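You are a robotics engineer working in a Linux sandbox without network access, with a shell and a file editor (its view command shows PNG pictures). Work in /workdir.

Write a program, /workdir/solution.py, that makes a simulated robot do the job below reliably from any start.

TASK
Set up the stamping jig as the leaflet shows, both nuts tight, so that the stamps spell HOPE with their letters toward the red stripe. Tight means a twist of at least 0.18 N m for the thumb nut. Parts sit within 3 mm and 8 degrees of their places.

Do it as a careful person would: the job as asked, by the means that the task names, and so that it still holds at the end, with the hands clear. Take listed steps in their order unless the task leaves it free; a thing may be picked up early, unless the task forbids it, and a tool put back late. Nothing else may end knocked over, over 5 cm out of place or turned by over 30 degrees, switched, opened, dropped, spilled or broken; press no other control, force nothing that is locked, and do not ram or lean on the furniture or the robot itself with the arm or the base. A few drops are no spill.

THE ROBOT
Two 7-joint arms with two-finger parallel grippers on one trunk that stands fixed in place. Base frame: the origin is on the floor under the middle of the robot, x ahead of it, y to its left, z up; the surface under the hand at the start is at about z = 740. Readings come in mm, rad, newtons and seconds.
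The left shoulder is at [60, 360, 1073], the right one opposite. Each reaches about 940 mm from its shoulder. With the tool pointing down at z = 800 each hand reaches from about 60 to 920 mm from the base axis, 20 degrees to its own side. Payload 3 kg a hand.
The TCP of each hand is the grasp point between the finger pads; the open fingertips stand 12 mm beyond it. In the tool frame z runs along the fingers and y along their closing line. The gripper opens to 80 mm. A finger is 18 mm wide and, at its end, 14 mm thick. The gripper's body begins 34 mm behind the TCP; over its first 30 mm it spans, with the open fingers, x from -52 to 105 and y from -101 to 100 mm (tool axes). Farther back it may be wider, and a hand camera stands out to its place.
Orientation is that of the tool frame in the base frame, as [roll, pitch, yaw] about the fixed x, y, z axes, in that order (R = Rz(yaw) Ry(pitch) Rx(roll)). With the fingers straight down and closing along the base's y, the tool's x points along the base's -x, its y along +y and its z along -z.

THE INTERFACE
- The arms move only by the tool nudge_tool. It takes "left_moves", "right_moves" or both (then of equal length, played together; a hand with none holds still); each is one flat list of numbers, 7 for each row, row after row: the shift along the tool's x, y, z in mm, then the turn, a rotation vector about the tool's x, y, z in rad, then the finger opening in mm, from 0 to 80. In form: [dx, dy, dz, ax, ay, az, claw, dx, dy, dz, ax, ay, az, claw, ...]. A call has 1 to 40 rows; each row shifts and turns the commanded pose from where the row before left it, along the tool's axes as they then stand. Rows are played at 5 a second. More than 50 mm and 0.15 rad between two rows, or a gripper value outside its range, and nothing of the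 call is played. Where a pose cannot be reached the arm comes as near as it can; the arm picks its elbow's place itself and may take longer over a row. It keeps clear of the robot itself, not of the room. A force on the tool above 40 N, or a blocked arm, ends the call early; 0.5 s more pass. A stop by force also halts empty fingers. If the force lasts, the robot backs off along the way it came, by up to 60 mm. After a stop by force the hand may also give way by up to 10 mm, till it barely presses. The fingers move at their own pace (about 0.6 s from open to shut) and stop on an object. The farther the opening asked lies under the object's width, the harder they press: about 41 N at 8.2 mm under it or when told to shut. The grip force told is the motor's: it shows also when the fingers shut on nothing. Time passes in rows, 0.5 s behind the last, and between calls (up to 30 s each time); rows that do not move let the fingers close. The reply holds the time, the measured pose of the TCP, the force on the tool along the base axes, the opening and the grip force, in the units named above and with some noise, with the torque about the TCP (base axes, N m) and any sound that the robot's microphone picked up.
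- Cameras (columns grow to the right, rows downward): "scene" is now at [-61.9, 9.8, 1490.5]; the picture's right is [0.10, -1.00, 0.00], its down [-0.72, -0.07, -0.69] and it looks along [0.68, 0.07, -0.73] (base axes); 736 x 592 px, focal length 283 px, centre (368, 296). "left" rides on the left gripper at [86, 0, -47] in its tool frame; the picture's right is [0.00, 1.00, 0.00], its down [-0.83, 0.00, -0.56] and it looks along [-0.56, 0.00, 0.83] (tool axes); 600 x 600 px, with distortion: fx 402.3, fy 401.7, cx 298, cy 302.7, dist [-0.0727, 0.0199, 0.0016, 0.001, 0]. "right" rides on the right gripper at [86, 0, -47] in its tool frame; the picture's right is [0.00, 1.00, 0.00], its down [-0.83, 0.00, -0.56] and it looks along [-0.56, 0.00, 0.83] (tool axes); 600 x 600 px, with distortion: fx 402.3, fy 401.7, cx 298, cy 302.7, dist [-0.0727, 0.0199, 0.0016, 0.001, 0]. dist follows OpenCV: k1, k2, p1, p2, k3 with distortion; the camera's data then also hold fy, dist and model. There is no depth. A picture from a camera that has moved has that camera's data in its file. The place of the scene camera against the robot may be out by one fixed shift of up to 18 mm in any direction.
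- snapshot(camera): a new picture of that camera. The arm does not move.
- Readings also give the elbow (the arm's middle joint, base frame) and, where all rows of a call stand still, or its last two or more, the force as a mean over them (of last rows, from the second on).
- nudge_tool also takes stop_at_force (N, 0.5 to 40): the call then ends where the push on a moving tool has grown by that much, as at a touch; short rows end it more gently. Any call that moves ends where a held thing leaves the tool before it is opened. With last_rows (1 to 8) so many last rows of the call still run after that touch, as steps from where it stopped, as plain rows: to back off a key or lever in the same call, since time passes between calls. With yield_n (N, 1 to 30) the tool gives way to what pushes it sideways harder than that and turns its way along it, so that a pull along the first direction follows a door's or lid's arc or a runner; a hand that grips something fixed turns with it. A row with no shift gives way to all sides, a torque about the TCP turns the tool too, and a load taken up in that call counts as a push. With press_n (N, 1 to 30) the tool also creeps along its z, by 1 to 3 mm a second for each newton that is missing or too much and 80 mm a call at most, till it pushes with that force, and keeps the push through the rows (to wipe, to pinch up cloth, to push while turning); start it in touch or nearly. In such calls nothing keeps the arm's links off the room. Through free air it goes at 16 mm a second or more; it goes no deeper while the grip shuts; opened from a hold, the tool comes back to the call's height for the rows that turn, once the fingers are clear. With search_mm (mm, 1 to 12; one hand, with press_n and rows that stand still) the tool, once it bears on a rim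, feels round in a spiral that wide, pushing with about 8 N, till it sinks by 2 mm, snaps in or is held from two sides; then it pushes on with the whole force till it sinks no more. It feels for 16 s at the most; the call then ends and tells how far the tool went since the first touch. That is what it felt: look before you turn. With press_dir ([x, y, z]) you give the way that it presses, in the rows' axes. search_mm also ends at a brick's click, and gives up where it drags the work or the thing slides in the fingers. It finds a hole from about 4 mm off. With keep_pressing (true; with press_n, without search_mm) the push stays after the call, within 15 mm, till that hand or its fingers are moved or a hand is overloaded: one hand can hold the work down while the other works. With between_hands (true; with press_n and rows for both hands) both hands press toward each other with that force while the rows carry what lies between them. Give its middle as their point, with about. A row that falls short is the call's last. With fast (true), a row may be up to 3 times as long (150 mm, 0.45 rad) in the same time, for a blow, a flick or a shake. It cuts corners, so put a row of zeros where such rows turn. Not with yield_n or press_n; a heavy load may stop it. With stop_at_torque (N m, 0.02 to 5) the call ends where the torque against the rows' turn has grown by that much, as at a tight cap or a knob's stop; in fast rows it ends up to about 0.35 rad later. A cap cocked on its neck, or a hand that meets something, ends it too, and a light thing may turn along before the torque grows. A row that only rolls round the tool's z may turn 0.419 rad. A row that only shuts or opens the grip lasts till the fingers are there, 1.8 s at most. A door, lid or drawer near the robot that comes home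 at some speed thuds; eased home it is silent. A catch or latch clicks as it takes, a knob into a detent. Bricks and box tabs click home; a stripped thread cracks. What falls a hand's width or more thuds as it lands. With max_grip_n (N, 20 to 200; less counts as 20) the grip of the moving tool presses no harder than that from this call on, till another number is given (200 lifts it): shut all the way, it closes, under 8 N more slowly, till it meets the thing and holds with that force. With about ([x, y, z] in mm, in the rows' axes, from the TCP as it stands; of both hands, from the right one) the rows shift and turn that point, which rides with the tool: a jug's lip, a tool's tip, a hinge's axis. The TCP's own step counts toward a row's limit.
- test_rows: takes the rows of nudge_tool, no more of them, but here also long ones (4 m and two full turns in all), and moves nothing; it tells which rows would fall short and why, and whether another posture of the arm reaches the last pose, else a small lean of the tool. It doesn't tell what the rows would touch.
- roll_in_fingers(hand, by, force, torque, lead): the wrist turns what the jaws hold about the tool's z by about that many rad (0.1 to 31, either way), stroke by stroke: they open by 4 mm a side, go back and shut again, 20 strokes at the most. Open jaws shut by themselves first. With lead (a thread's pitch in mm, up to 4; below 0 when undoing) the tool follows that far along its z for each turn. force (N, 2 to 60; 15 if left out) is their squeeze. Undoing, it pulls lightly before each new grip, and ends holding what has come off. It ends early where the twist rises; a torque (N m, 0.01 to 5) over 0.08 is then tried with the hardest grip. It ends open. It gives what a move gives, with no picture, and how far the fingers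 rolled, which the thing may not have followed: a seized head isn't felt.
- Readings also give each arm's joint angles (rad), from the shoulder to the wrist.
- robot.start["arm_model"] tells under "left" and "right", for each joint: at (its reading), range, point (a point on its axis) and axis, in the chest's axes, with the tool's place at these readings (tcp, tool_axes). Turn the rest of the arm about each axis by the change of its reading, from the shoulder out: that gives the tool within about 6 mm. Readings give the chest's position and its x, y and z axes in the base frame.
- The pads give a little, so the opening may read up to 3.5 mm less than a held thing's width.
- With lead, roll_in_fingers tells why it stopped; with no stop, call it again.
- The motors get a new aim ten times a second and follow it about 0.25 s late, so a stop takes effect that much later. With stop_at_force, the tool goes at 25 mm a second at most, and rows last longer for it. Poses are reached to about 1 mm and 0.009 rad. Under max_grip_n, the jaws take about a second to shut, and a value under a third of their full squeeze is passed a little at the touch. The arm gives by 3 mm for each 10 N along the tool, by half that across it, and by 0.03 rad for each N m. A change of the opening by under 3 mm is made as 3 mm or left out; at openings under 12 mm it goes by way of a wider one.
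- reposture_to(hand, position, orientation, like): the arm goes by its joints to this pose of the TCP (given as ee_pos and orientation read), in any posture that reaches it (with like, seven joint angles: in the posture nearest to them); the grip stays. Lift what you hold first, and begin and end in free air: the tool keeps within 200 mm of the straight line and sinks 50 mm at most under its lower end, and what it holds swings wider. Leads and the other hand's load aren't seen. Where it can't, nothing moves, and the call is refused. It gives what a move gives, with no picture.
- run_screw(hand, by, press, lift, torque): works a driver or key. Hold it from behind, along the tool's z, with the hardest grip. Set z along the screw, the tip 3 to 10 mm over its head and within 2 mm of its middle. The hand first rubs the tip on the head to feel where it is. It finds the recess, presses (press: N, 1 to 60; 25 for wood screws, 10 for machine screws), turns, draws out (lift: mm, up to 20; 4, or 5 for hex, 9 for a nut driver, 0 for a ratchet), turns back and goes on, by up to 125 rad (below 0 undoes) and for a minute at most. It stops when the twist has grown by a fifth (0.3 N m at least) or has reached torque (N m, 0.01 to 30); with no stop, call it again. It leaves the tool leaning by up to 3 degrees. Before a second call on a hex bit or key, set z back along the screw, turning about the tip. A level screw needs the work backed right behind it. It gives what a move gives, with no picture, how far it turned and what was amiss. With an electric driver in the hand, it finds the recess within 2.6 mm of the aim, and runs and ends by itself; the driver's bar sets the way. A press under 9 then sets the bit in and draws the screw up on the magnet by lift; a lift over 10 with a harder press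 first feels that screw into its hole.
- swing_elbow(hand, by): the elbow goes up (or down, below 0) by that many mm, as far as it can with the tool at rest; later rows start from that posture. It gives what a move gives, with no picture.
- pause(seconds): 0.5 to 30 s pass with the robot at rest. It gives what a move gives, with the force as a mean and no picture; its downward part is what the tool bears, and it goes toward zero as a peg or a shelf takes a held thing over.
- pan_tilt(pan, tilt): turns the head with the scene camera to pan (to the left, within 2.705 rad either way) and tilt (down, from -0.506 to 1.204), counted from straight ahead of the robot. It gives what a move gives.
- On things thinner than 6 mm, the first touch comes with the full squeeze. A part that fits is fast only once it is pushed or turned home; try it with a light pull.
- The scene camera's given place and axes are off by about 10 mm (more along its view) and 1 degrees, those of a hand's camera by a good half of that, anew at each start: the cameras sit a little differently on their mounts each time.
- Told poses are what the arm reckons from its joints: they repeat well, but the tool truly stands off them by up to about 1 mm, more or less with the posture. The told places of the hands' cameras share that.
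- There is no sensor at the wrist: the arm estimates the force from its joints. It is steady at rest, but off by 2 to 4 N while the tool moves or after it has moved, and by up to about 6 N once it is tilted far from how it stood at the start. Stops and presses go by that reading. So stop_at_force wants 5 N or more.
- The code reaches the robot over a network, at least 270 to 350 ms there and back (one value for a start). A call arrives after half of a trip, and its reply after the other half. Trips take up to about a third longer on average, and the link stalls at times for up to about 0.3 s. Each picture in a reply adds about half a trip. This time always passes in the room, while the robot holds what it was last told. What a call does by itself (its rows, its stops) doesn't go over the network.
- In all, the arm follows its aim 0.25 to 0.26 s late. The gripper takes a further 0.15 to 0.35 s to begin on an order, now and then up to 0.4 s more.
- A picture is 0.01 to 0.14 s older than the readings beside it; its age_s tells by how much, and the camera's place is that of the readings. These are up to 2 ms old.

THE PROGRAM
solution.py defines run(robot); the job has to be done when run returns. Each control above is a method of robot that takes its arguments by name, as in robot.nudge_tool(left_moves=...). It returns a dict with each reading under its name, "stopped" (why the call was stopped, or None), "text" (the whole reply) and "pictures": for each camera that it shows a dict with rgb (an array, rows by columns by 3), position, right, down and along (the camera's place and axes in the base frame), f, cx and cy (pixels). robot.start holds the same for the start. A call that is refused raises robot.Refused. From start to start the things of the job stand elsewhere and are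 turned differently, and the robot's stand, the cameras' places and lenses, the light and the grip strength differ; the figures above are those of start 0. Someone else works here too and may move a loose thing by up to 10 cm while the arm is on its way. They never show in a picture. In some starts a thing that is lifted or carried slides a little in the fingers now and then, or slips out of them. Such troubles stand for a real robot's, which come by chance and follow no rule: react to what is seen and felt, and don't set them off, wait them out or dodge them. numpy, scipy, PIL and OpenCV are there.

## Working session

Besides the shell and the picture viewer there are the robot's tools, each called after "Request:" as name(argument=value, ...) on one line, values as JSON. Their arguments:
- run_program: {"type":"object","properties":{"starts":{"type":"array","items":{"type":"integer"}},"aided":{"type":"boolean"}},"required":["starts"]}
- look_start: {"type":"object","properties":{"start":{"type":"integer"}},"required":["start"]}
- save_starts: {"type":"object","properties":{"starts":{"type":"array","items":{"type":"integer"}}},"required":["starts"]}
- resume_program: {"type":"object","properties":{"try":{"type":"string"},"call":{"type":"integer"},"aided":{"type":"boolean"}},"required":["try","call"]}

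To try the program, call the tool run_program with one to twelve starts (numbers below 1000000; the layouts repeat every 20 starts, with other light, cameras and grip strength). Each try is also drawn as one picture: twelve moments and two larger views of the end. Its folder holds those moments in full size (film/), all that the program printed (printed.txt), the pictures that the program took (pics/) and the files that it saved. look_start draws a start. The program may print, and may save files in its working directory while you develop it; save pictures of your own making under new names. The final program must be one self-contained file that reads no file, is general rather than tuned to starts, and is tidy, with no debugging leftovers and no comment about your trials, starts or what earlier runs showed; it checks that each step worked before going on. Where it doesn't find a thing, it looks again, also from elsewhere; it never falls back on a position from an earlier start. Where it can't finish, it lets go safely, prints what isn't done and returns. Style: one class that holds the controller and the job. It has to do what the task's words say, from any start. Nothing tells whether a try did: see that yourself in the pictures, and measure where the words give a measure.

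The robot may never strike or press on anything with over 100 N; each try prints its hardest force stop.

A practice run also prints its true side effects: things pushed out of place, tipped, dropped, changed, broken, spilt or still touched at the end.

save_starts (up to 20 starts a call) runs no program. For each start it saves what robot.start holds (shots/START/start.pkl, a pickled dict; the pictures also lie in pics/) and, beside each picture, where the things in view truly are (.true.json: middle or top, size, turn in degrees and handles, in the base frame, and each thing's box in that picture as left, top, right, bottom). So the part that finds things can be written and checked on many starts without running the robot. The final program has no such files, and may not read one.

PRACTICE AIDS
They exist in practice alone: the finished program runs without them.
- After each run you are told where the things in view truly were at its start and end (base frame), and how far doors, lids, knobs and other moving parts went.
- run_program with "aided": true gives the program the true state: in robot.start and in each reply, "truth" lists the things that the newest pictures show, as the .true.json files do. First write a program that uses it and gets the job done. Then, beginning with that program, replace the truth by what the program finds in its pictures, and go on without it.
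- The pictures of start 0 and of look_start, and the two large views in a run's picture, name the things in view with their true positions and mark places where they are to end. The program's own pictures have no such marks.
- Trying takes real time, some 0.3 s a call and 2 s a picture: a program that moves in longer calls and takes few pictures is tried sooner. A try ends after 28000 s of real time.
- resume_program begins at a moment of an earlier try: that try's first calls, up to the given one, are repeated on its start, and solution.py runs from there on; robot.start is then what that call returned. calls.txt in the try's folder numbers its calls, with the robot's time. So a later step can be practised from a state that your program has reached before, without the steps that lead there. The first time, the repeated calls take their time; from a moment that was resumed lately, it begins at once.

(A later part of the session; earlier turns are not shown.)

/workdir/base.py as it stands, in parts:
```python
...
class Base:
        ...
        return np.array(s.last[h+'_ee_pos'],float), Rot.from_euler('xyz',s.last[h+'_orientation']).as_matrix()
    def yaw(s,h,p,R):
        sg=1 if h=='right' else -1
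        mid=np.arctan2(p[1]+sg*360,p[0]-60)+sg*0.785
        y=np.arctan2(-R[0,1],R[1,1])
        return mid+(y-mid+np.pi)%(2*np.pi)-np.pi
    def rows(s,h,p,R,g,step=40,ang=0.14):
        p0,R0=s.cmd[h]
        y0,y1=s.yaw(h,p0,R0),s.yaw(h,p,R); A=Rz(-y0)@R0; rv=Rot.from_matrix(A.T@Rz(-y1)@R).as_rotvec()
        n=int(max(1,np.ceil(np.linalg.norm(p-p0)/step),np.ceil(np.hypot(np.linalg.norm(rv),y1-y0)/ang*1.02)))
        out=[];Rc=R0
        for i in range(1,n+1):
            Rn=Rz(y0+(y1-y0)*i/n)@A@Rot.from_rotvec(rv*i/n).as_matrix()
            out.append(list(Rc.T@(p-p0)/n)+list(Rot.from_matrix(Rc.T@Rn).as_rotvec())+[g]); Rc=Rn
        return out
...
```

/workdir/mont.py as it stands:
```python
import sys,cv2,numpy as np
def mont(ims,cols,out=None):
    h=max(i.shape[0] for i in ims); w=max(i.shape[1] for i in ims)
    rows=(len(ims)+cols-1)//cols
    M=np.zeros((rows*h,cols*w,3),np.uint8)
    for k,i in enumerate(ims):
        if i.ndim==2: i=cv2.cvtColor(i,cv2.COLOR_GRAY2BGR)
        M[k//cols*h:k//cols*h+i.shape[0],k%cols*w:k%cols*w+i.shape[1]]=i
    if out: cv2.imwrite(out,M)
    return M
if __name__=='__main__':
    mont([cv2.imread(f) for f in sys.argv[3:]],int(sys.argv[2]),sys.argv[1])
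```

Request:
resume_program(try="005_start1", call=86, aided=true)

```text
start 1: the program crashed; ended at 291 s after 1 calls; force stops 0; side effects: none; picture: runs/006_start1/film.png
truly, at the start (base frame, mm): brass name plate middle [562.0, 240.0, 760.0], turned -90.0 degrees; stamp guide middle [632.0, 240.0, 759.0], turned -90.0 degrees; blue letter stamp middle [652.0, -155.0, 785.0], turned -90.0 degrees; yellow letter stamp middle [652.0, -75.0, 785.0], turned -90.0 degrees; green letter stamp middle [652.0, -195.0, 785.0], turned -90.0 degrees; orange letter stamp middle [652.0, -115.0, 785.0], turned -90.0 degrees; thumb nut middle [696.0, -147.0, 756.0], turned 71.0 degrees; thumb nut middle [599.0, -166.0, 756.0], turned 28.0 degrees; stamping jig middle [587.0, 50.0, 777.0], turned -90.0 degrees; stamping jig leaflet middle [862.0, 46.0, 873.0], turned -89.0 degrees; brown job board middle [617.0, 50.0, 755.0], turned -90.0 degrees
truly, at the end (base frame, mm): brass name plate middle [587.0, 49.0, 778.0], turned -90.0 degrees; stamp guide middle [587.0, 50.0, 788.0], turned -90.0 degrees; blue letter stamp middle [652.0, -155.0, 785.0], turned -90.0 degrees; yellow letter stamp middle [652.0, -75.0, 785.0], turned -90.0 degrees; green letter stamp middle [652.0, -195.0, 785.0], turned -90.0 degrees; orange letter stamp middle [652.0, -115.0, 785.0], turned -90.0 degrees; thumb nut middle [696.0, -147.0, 756.0], turned 71.0 degrees; thumb nut middle [587.0, -11.0, 805.0], turned 30.0 degrees; stamping jig middle [587.0, 49.0, 777.0], turned -90.0 degrees; brown job board middle [617.0, 50.0, 755.0], turned -90.0 degrees; stamping jig leaflet middle [862.0, 46.0, 873.0], turned -89.0 degrees
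truly, parts that move: teal mailer left inner wall turns from 90 (shut) to 0 (open) degrees: -0 at the start, -0 to -0 on the way, -0 at the end; teal mailer left lid wing turns from 90 (shut) to 0 (open) degrees: 0 at the start, 0 to 0 on the way, 0 at the end; teal mailer left wall top turns from 90 (shut) to 0 (open) degrees: -0 at the start, -0 to -0 on the way, -0 at the end; teal mailer left back ear turns from 90 (shut) to 0 (open) degrees: 0 at the start, 0 to 0 on the way, 0 at the end
 right -> [586.4 -10.9 813.9] err [-0.1 -1.1 -0.3] [ 0.013 -0.002  2.591] F [1.5, 0.7, -0.5] T [-0.15, 0.06, 0.21] w 40.1 0.0  t 290.5
     {'right hand out of reach, approached as far as the arm can': 'row 4 (row 4: joint 7 at its end (1 is at the shoulder); short by 0.0 mm and 0.122 rad)'}
Traceback (most recent call last):
  File "solution.py", line 68, in run
    b.move(R,p,Rz(1.5)@DOWN); print(b.last['right_joint angles'],b.last['right_elbow'])
    ~~~~~~^^^^^^^^^^^^^^^^^^
  File "solution.py", line 45, in move
    if 'out of reach' in s.last['text']: raise RuntimeError('reach')
                                         ^^^^^^^^^^^^^^^^^^^^^^^^^^^
RuntimeError: reach
```

```bash
cd /workdir; d=$(ls -d runs/* | tail -1); echo $d; cat $d/printed.txt | sed "s/'left_mean force.*\]//; s/ letter stamp//g"| cut -c1-260; cd $d; python3 - <<'E'
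import sys; sys.path.insert(0,'/workdir')
from mont import *
mont([cv2.rotate(cv2.imread(n+'.png'),cv2.ROTATE_180) for n in 's00 s01 s02 side s03 s04 s11 s12 s14'.split()],3,'/workdir/v/b.png')
E
```

```text
runs/006_start1
 right -> [586.4 -10.9 813.9] err [-0.1 -1.1 -0.3] [ 0.013 -0.002  2.591] F [1.5, 0.7, -0.5] T [-0.15, 0.06, 0.21] w 40.1 0.0  t 290.5
     {'right hand out of reach, approached as far as the arm can': 'row 4 (row 4: joint 7 at its end (1 is at the shoulder); short by 0.0 mm and 0.122 rad)'}
Traceback (most recent call last):
  File "solution.py", line 68, in run
    b.move(R,p,Rz(1.5)@DOWN); print(b.last['right_joint angles'],b.last['right_elbow'])
    ~~~~~~^^^^^^^^^^^^^^^^^^
  File "solution.py", line 45, in move
    if 'out of reach' in s.last['text']: raise RuntimeError('reach')
                                         ^^^^^^^^^^^^^^^^^^^^^^^^^^^
RuntimeError: reach[ WARN:0@0.011] global loadsave.cpp:275 findDecoder imread_('s00.png'): can't open/read file: check file path/integrity
[ WARN:0@0.011] global loadsave.cpp:275 findDecoder imread_('s01.png'): can't open/read file: check file path/integrity
[ WARN:0@0.011] global loadsave.cpp:275 findDecoder imread_('s02.png'): can't open/read file: check file path/integrity
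[ WARN:0@0.011] global loadsave.cpp:275 findDecoder imread_('side.png'): can't open/read file: check file path/integrity
[ WARN:0@0.011] global loadsave.cpp:275 findDecoder imread_('s03.png'): can't open/read file: check file path/integrity
[ WARN:0@0.011] global loadsave.cpp:275 findDecoder imread_('s04.png'): can't open/read file: check file path/integrity
[ WARN:0@0.011] global loadsave.cpp:275 findDecoder imread_('s11.png'): can't open/read file: check file path/integrity
[ WARN:0@0.011] global loadsave.cpp:275 findDecoder imread_('s12.png'): can't open/read file: check file path/integrity
[ WARN:0@0.011] global loadsave.cpp:275 findDecoder imread_('s14.png'): can't open/read file: check file path/integrity
Traceback (most recent call last):
  File "<stdin>", line 3, in <module>
  File "/workdir/mont.py", line 3, in mont
    h=max(i.shape[0] for i in ims); w=max(i.shape[1] for i in ims)
  File "/workdir/mont.py", line 3, in <genexpr>
    h=max(i.shape[0] for i in ims); w=max(i.shape[1] for i in ims)
          ^^^^^^^
AttributeError: 'NoneType' object has no attribute 'shape'
```

View /workdir/v/b.png

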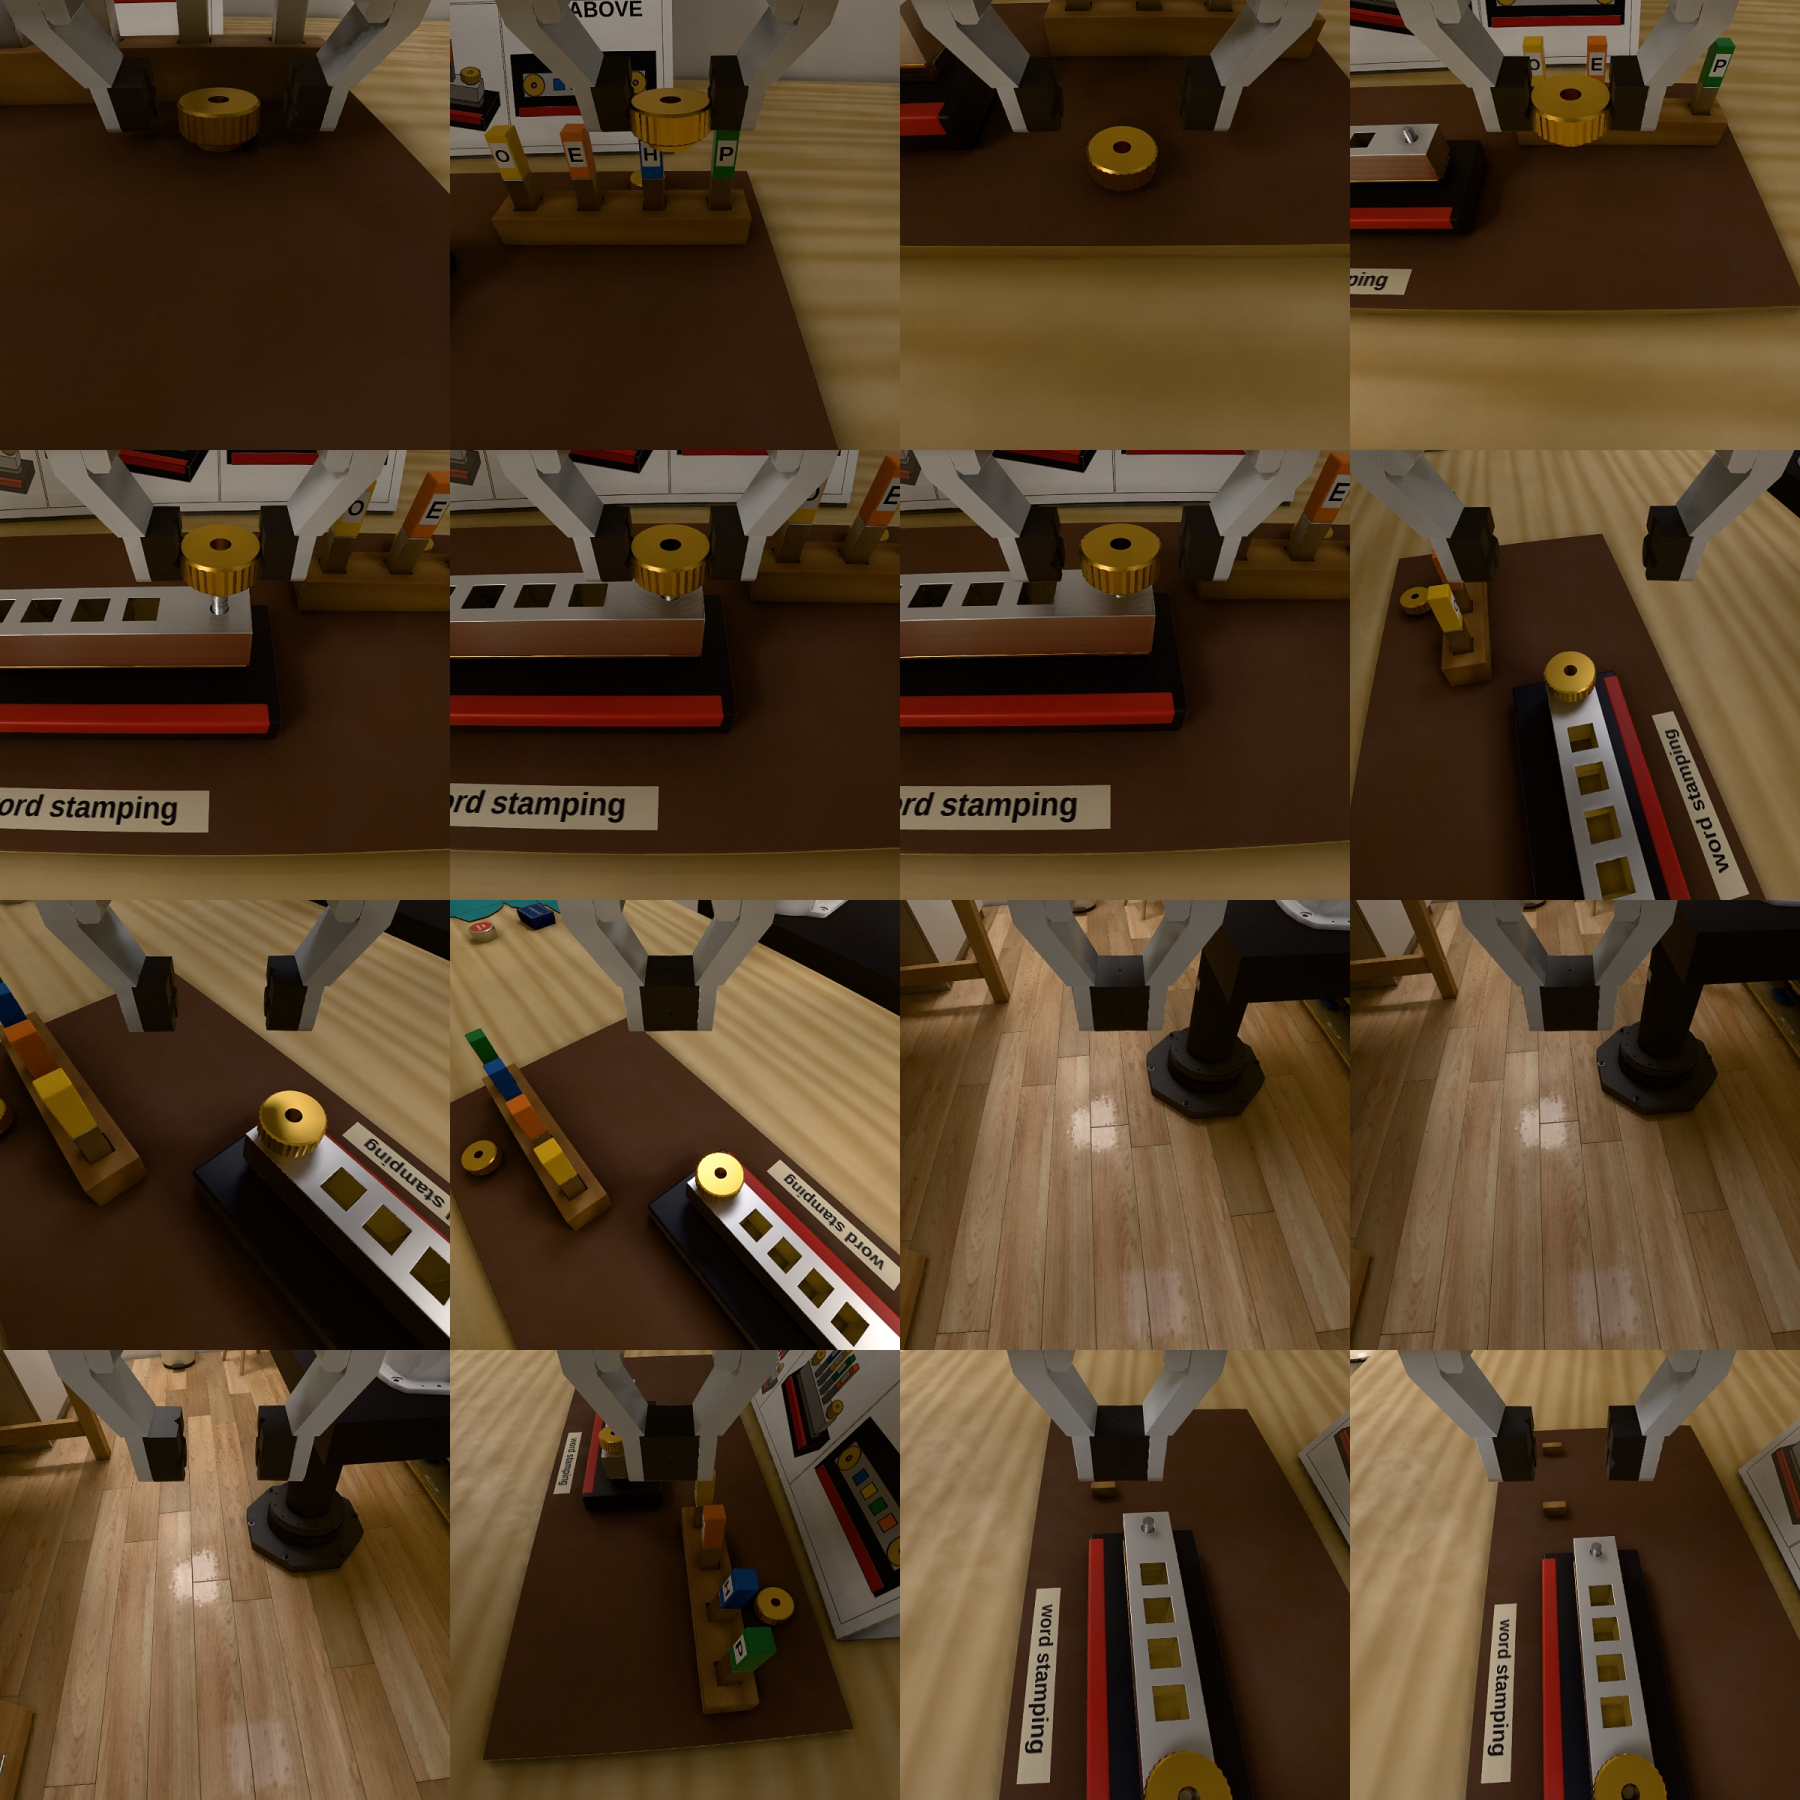

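```bash
cd /workdir; python3 - <<'E'
for f in ('base.py','solution.py'):
    s=open(f).read()
    s=s.replace("def yaw(s,h,p,R):","def yaw(s,h,p,R,now=False):").replace("+sg*0.785","+sg*(-s.last[h+'_joint angles'][6] if now else 0.785)").replace("s.yaw(h,p0,R0),","s.yaw(h,p0,R0,True),")
    open(f,'w').write(s)
E
rm v/*.png
```

```text
(no output)
```

Request:
resume_program(try="005_start1", call=85, aided=true)

```text
start 1: the program ran to its end; ended at 423 s after 43 calls; force stops 0; side effects: none; picture: runs/007_start1/film.png
truly, at the start (base frame, mm): brass name plate middle [562.0, 240.0, 760.0], turned -90.0 degrees; stamp guide middle [632.0, 240.0, 759.0], turned -90.0 degrees; blue letter stamp middle [652.0, -155.0, 785.0], turned -90.0 degrees; yellow letter stamp middle [652.0, -75.0, 785.0], turned -90.0 degrees; green letter stamp middle [652.0, -195.0, 785.0], turned -90.0 degrees; orange letter stamp middle [652.0, -115.0, 785.0], turned -90.0 degrees; thumb nut middle [696.0, -147.0, 756.0], turned 71.0 degrees; thumb nut middle [599.0, -166.0, 756.0], turned 28.0 degrees; stamping jig middle [587.0, 50.0, 777.0], turned -90.0 degrees; stamping jig leaflet middle [862.0, 46.0, 873.0], turned -89.0 degrees; brown job board middle [617.0, 50.0, 755.0], turned -90.0 degrees
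truly, at the end (base frame, mm): brass name plate middle [587.0, 49.0, 778.0], turned -90.0 degrees; stamp guide middle [587.0, 50.0, 788.0], turned -90.0 degrees; blue letter stamp middle [588.0, 80.0, 814.0], turned -90.0 degrees; yellow letter stamp middle [652.0, -75.0, 785.0], turned -90.0 degrees; green letter stamp middle [587.0, 40.0, 814.0], turned -90.0 degrees; orange letter stamp middle [652.0, -115.0, 785.0], turned -90.0 degrees; thumb nut middle [696.0, -147.0, 756.0], turned 71.0 degrees; thumb nut middle [587.0, -11.0, 805.0], turned 26.0 degrees; stamping jig middle [587.0, 49.0, 777.0], turned -90.0 degrees; brown job board middle [617.0, 50.0, 755.0], turned -90.0 degrees; stamping jig leaflet middle [862.0, 46.0, 873.0], turned -89.0 degrees
truly, parts that move: teal mailer left inner wall turns from 90 (shut) to 0 (open) degrees: -0 at the start, -0 to -0 on the way, -0 at the end; teal mailer left lid wing turns from 90 (shut) to 0 (open) degrees: 0 at the start, 0 to 0 on the way, 0 at the end; teal mailer left wall top turns from 90 (shut) to 0 (open) degrees: -0 at the start, -0 to -0 on the way, -0 at the end; teal mailer left back ear turns from 90 (shut) to 0 (open) degrees: 0 at the start, 0 to 0 on the way, 0 at the end
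 [-0.     0.002  0.004] F [0.0, -0.3, -1.2] T [-0.04, -0.2, 0.26] w 30.0 0.0  t 403.2
fine 0 [ 0.4 -0.1 -0.4] [ 0.    -0.002 -0.004]
 right -> [ 652. -155.  815.] err [-0.3 -0.1  0.4] [ 0.     0.004 -0.005] F [0.5, -0.3, -0.2] T [0.02, -0.14, 0.14] w 11.5 28.7  t 405.3
 right -> [ 652. -155.  845.] err [-0.1  0.3 -0.2] [ 0.     0.002 -0.005] F [0.2, 0.1, -2.0] T [-0.13, -0.23, 0.16] w 11.5 29.1  t 407.6
 right -> [ 652. -155.  895.] err [-0.7 -0.2  0.2] [ 0.002  0.004 -0.005] F [0.9, 1.7, -0.5] T [-0.15, 0.0, 0.33] w 11.5 29.1  t 409.0
TRUTH [('blue letter stamp', [652.0, -155.0, 865.0], -90.0, 0, [829.0, 901.0]), ('yellow letter stamp', [652.0, -75.0, 785.0], -90.0, 0, [749.0, 821.0]), ('green letter stamp', [587.0, 40.0, 814.0], -90.0, 0, [778.0, 850.0]), ('orange letter stamp', [652.0, -115.0, 785.0], -90.0, 0, [749.0, 821.0])]
 right -> [587.  80. 895.] err [-0.1  0.2 -0.2] [-0.001  0.004  0.002] F [0.7, -0.7, -0.4] T [-0.04, -0.16, 0.14] w 11.5 28.9  t 412.0
 right -> [587.  80. 869.] err [0.  0.  0.1] [-0.001  0.002  0.002] F [-0.6, -0.7, -0.6] T [0.19, -0.33, 0.03] w 11.5 28.4  t 413.3
fine 0 [ 0.   0.  -0.1] [ 0.001 -0.002 -0.002]
TRUTH [('blue letter stamp', [588.0, 80.0, 839.0], -90.0, 0, [803.0, 875.0]), ('yellow letter stamp', [652.0, -75.0, 785.0], -90.0, 0, [749.0, 821.0]), ('green letter stamp', [587.0, 40.0, 814.0], -90.0, 0, [778.0, 850.0]), ('orange letter stamp', [652.0, -115.0, 785.0], -90.0, 0, [749.0, 821.0])]
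 right -> [587.  80. 841.] err [ 0.1 -0.1  3.8] [-0.001  0.002  0.002] F [-1.5, 1.6, -0.2] T [-0.19, -0.29, 0.3] w 11.5 28.4 stopped in row 15 (right hand): the force on the tool changed by as mu t 417.9
TRUTH [('blue letter stamp', [588.0, 80.0, 814.0], -90.0, 0, [778.0, 851.0]), ('yellow letter stamp', [652.0, -75.0, 785.0], -90.0, 0, [749.0, 821.0]), ('green letter stamp', [587.0, 40.0, 814.0], -90.0, 0, [778.0, 850.0]), ('orange letter stamp', [652.0, -115.0, 785.0], -90.0, 0, [749.0, 821.0])]
 right -> [587.1  79.9 844.8] err [0. 0. 0.] [0. 0. 0.] F [-1.6, 1.6, -0.2] T [-0.18, -0.32, 0.3] w 23.5 0.0  t 420.5
 right -> [587.1  79.9 894.8] err [ 0.1  0.  -0.2] [0. 0. 0.] F [1.0, 1.1, -0.9] T [-0.19, -0.11, 0.25] w 23.5 0.0  t 421.9
TRUTH [('blue letter stamp', [588.0, 80.0, 814.0], -90.0, 0, [778.0, 850.0]), ('yellow letter stamp', [652.0, -75.0, 785.0], -90.0, 0, [749.0, 821.0]), ('green letter stamp', [587.0, 40.0, 814.0], -90.0, 0, [778.0, 850.0]), ('orange letter stamp', [652.0, -115.0, 785.0], -90.0, 0, [749.0, 821.0])]
```

```bash
cd /workdir; d=$(ls -d runs/* | tail -1); echo $d; cat $d/printed.txt | sed "s/'left_mean force.*\]//; s/ letter stamp//g"| cut -c1-260; cd $d; python3 - <<'E'
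import sys; sys.path.insert(0,'/workdir')
from mont import *
mont([cv2.rotate(cv2.imread(n+'.png'),cv2.ROTATE_180) for n in 's00 s01 s02 side s03 s14'.split()],3,'/workdir/v/b.png')
E
```

```text
runs/007_start1
 right -> [586.5 -10.9 813.8] err [-0.6  0.  -0.2] [-0.001 -0.001  0.001] F [0.2, 1.0, 0.4] T [-0.1, -0.16, 0.29] w 40.1 0.0  t 293.2
[0.471, 0.623, 0.119, 1.892, -0.119, 0.634, -0.84] [279.0, -237.1, 1282.0]
 right -> [586.5 -10.9 813.8] err [ 0.  -0.7 -0.3] [-0.002 -0.003 -2.851] F [1.7, 0.7, -1.0] T [-0.29, -0.08, 0.1] w 39.8 0.0  t 317.4
     {'fingers rolled': 6.004, 'strokes': 3}
None
TRUTH [('thumb nut', [696.0, -147.0, 756.0], 71.0, 0, [749.0, 763.0]), ('thumb nut', [587.0, -11.0, 805.0], 30.0, 0, [798.0, 812.0])]
 right -> [586.5 -11.6 813.5] err [ 0.2  0.3 -0.1] [0.004 0.003 0.965] F [-0.6, -1.4, 0.9] T [0.03, -0.31, 0.2] w 38.6 0.1 the twist at the wrist rose to the torque asked for t 358.2
     {'fingers rolled': 5.253, 'strokes': 4}
the twist at the wrist rose to the torque asked for
TRUTH [('thumb nut', [696.0, -147.0, 756.0], 71.0, 0, [749.0, 763.0]), ('thumb nut', [587.0, -11.0, 805.0], 26.0, 0, [798.0, 812.0])]
 right -> [586.7 -11.3 813.4] err [0. 0. 0.] [0. 0. 0.] F [-0.6, -1.2, 1.0] T [0.01, -0.31, 0.2] w 49.7 0.0  t 360.7
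 right -> [586.7 -11.3 883.4] err [-0.1  0.4  0.2] [ 0.002 -0.001 -0.   ] F [-1.4, 0.5, 1.6] T [0.01, -0.31, 0.12] w 49.7 0.0  t 362.2
TRUTH [('thumb nut', [696.0, -147.0, 756.0], 71.0, 0, [749.0, 763.0]), ('thumb nut', [587.0, -11.0, 805.0], 26.0, 0, [798.0, 812.0])]
TRUTH [('stamp guide', [587.0, 50.0, 788.0], -90.0, 0, [778.0, 798.0])]
 right -> [ 652. -195.  890.] err [ 0.8  0.  -0.1] [0.002 0.002 0.005] F [0.1, -1.3, -0.9] T [0.12, -0.06, 0.07] w 29.8 0.1  t 366.9
 right -> [ 652. -195.  840.] err [ 1.   0.5 -0.3] [-0.     0.002  0.004] F [-0.1, -0.5, -0.4] T [0.09, -0.45, 0.16] w 29.8 0.1  t 368.4
 right -> [ 652. -195.  815.] err [ 0.2  0.4 -0.8] [-0.     0.002  0.004] F [0.8, -0.4, 0.7] T [0.04, -0.07, -0.03] w 29.8 0.0  t 370.2
fine 0 [-0.2 -0.4  0.8] [ 0.    -0.002 -0.004]
 right -> [ 652. -195.  815.] err [ 0.3  0.2 -0.5] [-0.     0.002  0.004] F [0.6, -0.3, 0.9] T [0.04, -0.04, -0.04] w 12.0 28.9  t 372.5
 right -> [ 652. -195.  845.] err [ 0.4 -0.2 -0.8] [-0.     0.002  0.004] F [-1.0, -0.4, -1.7] T [0.03, -0.19, 0.0] w 12.0 28.5  t 374.8
 right -> [ 652. -195.  895.] err [ 0.4  0.  -0.4] [0.002 0.002 0.004] F [0.7, -0.1, -0.2] T [-0.01, -0.18, -0.02] w 12.0 29.3  t 376.2
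TRUTH [('blue', [652.0, -155.0, 785.0], -90.0, 0, [749.0, 821.0]), ('yellow', [652.0, -75.0, 785.0], -90.0, 0, [749.0, 821.0]), ('green', [653.0, -195.0, 865.0], -90.0, 0, [829.0, 901.0]), ('orange', [652.0, -115.0, 785.0], -90.0, 0, [749.0, 821.0])]
 right -> [587.  40. 895.] err [-0.5  0.5 -0.3] [-0.     0.004  0.004] F [0.8, 1.4, 0.0] T [-0.14, -0.23, 0.28] w 12.0 29.4  t 379.2
 right -> [587.  40. 869.] err [-0.1  0.   0. ] [-0.     0.002  0.004] F [-0.2, 1.7, 0.8] T [-0.16, -0.25, 0.24] w 12.0 29.0  t 380.5
fine 0 [0.1 0.  0. ] [ 0.    -0.002 -0.004]
TRUTH [('blue', [652.0, -155.0, 785.0], -90.0, 0, [749.0, 821.0]), ('yellow', [652.0, -75.0, 785.0], -90.0, 0, [749.0, 821.0]), ('green', [588.0, 40.0, 840.0], -90.0, 0, [804.0, 876.0]), ('orange', [652.0, -115.0, 785.0], -90.0, 0, [749.0, 821.0])]
 left -> [570. 200. 860.] err [ 0.  -0.1 -0.4] [-0.001 -0.005 -0.006] F [1.1, -1.2, 1.5] T [-0.05, 0.19, 0.13] w 39.8 0.2  t 384.8
 left -> [560. 350. 950.] err [-0.5  0.   0.3] [ 0.002  0.002 -0.001] F [-1.1, -1.3, -1.9] T [0.12, 0.02, 0.21] w 39.8 0.1  t 389.1
 right -> [587.  40. 841.] err [0.1 0.4 2.6] [-0.     0.004  0.004] F [0.4, 0.3, 0.1] T [-0.05, -0.24, 0.31] w 12.0 29.5 stopped in row 15 (right hand): the force on the tool changed by as mu t 393.1
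TRUTH [('blue', [652.0, -155.0, 785.0], -90.0, 0, [749.0, 821.0]), ('yellow', [652.0, -75.0, 785.0], -90.0, 0, [749.0, 821.0]), ('green', [587.0, 40.0, 814.0], -90.0, 0, [778.0, 850.0]), ('orange', [652.0, -115.0, 785.0], -90.0, 0, [749.0, 821.0])]
 right -> [587.1  40.4 843.6] err [0. 0. 0.] [0. 0. 0.] F [0.6, 0.3, -0.1] T [-0.05, -0.22, 0.3] w 24.0 0.1  t 395.5
 right -> [587.1  40.4 893.6] err [-0.1 -0.3 -0.1] [0. 0. 0.] F [0.3, 1.0, -0.8] T [-0.13, -0.15, 0.13] w 24.0 0.1  t 397.0
TRUTH [('blue', [652.0, -155.0, 785.0], -90.0, 0, [749.0, 821.0]), ('yellow', [652.0, -75.0, 785.0], -90.0, 0, [749.0, 821.0]), ('green', [587.0, 40.0, 814.0], -90.0, 0, [778.0, 850.0]), ('orange', [652.0, -115.0, 785.0], -90.0, 0, [749.0, 821.0])]
 right -> [ 652. -155.  890.] err [-0.1 -0.6  0.3] [0.002 0.004 0.004] F [0.9, -1.3, -0.9] T [0.14, -0.17, 0.1] w 30.0 0.0  t 399.9
 right -> [ 652. -155.  840.] err [-0.2 -0.4 -0.2] [-0.     0.004  0.004] F [1.0, -0.6, 0.6] T [0.09, 0.14, 0.13] w 30.0 0.1  t 401.3
 right -> [ 652. -155.  815.] err [-0.4  0.1  0.4] [-0.     0.002  0.004] F [0.0, -0.3, -1.2] T [-0.04, -0.2, 0.26] w 30.0 0.0  t 403.2
fine 0 [ 0.4 -0.1 -0.4] [ 0.    -0.002 -0.004]
 right -> [ 652. -155.  815.] err [-0.3 -0.1  0.4] [ 0.     0.004 -0.005] F [0.5, -0.3, -0.2] T [0.02, -0.14, 0.14] w 11.5 28.7  t 405.3
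 right -> [ 652. -155.  845.] err [-0.1  0.3 -0.2] [ 0.     0.002 -0.005] F [0.2, 0.1, -2.0] T [-0.13, -0.23, 0.16] w 11.5 29.1  t 407.6
 right -> [ 652. -155.  895.] err [-0.7 -0.2  0.2] [ 0.002  0.004 -0.005] F [0.9, 1.7, -0.5] T [-0.15, 0.0, 0.33] w 11.5 29.1  t 409.0
TRUTH [('blue', [652.0, -155.0, 865.0], -90.0, 0, [829.0, 901.0]), ('yellow', [652.0, -75.0, 785.0], -90.0, 0, [749.0, 821.0]), ('green', [587.0, 40.0, 814.0], -90.0, 0, [778.0, 850.0]), ('orange', [652.0, -115.0, 785.0], -90.0, 0, [749.0, 821.0])]
 right -> [587.  80. 895.] err [-0.1  0.2 -0.2] [-0.001  0.004  0.002] F [0.7, -0.7, -0.4] T [-0.04, -0.16, 0.14] w 11.5 28.9  t 412.0
 right -> [587.  80. 869.] err [0.  0.  0.1] [-0.001  0.002  0.002] F [-0.6, -0.7, -0.6] T [0.19, -0.33, 0.03] w 11.5 28.4  t 413.3
fine 0 [ 0.   0.  -0.1] [ 0.001 -0.002 -0.002]
TRUTH [('blue', [588.0, 80.0, 839.0], -90.0, 0, [803.0, 875.0]), ('yellow', [652.0, -75.0, 785.0], -90.0, 0, [749.0, 821.0]), ('green', [587.0, 40.0, 814.0], -90.0, 0, [778.0, 850.0]), ('orange', [652.0, -115.0, 785.0], -90.0, 0, [749.0, 821.0])]
 right -> [587.  80. 841.] err [ 0.1 -0.1  3.8] [-0.001  0.002  0.002] F [-1.5, 1.6, -0.2] T [-0.19, -0.29, 0.3] w 11.5 28.4 stopped in row 15 (right hand): the force on the tool changed by as mu t 417.9
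TRUTH [('blue', [588.0, 80.0, 814.0], -90.0, 0, [778.0, 851.0]), ('yellow', [652.0, -75.0, 785.0], -90.0, 0, [749.0, 821.0]), ('green', [587.0, 40.0, 814.0], -90.0, 0, [778.0, 850.0]), ('orange', [652.0, -115.0, 785.0], -90.0, 0, [749.0, 821.0])]
 right -> [587.1  79.9 844.8] err [0. 0. 0.] [0. 0. 0.] F [-1.6, 1.6, -0.2] T [-0.18, -0.32, 0.3] w 23.5 0.0  t 420.5
 right -> [587.1  79.9 894.8] err [ 0.1  0.  -0.2] [0. 0. 0.] F [1.0, 1.1, -0.9] T [-0.19, -0.11, 0.25] w 23.5 0.0  t 421.9
TRUTH [('blue', [588.0, 80.0, 814.0], -90.0, 0, [778.0, 850.0]), ('yellow', [652.0, -75.0, 785.0], -90.0, 0, [749.0, 821.0]), ('green', [587.0, 40.0, 814.0], -90.0, 0, [778.0, 850.0]), ('orange', [652.0, -115.0, 785.0], -90.0, 0, [749.0, 821.0])]
```

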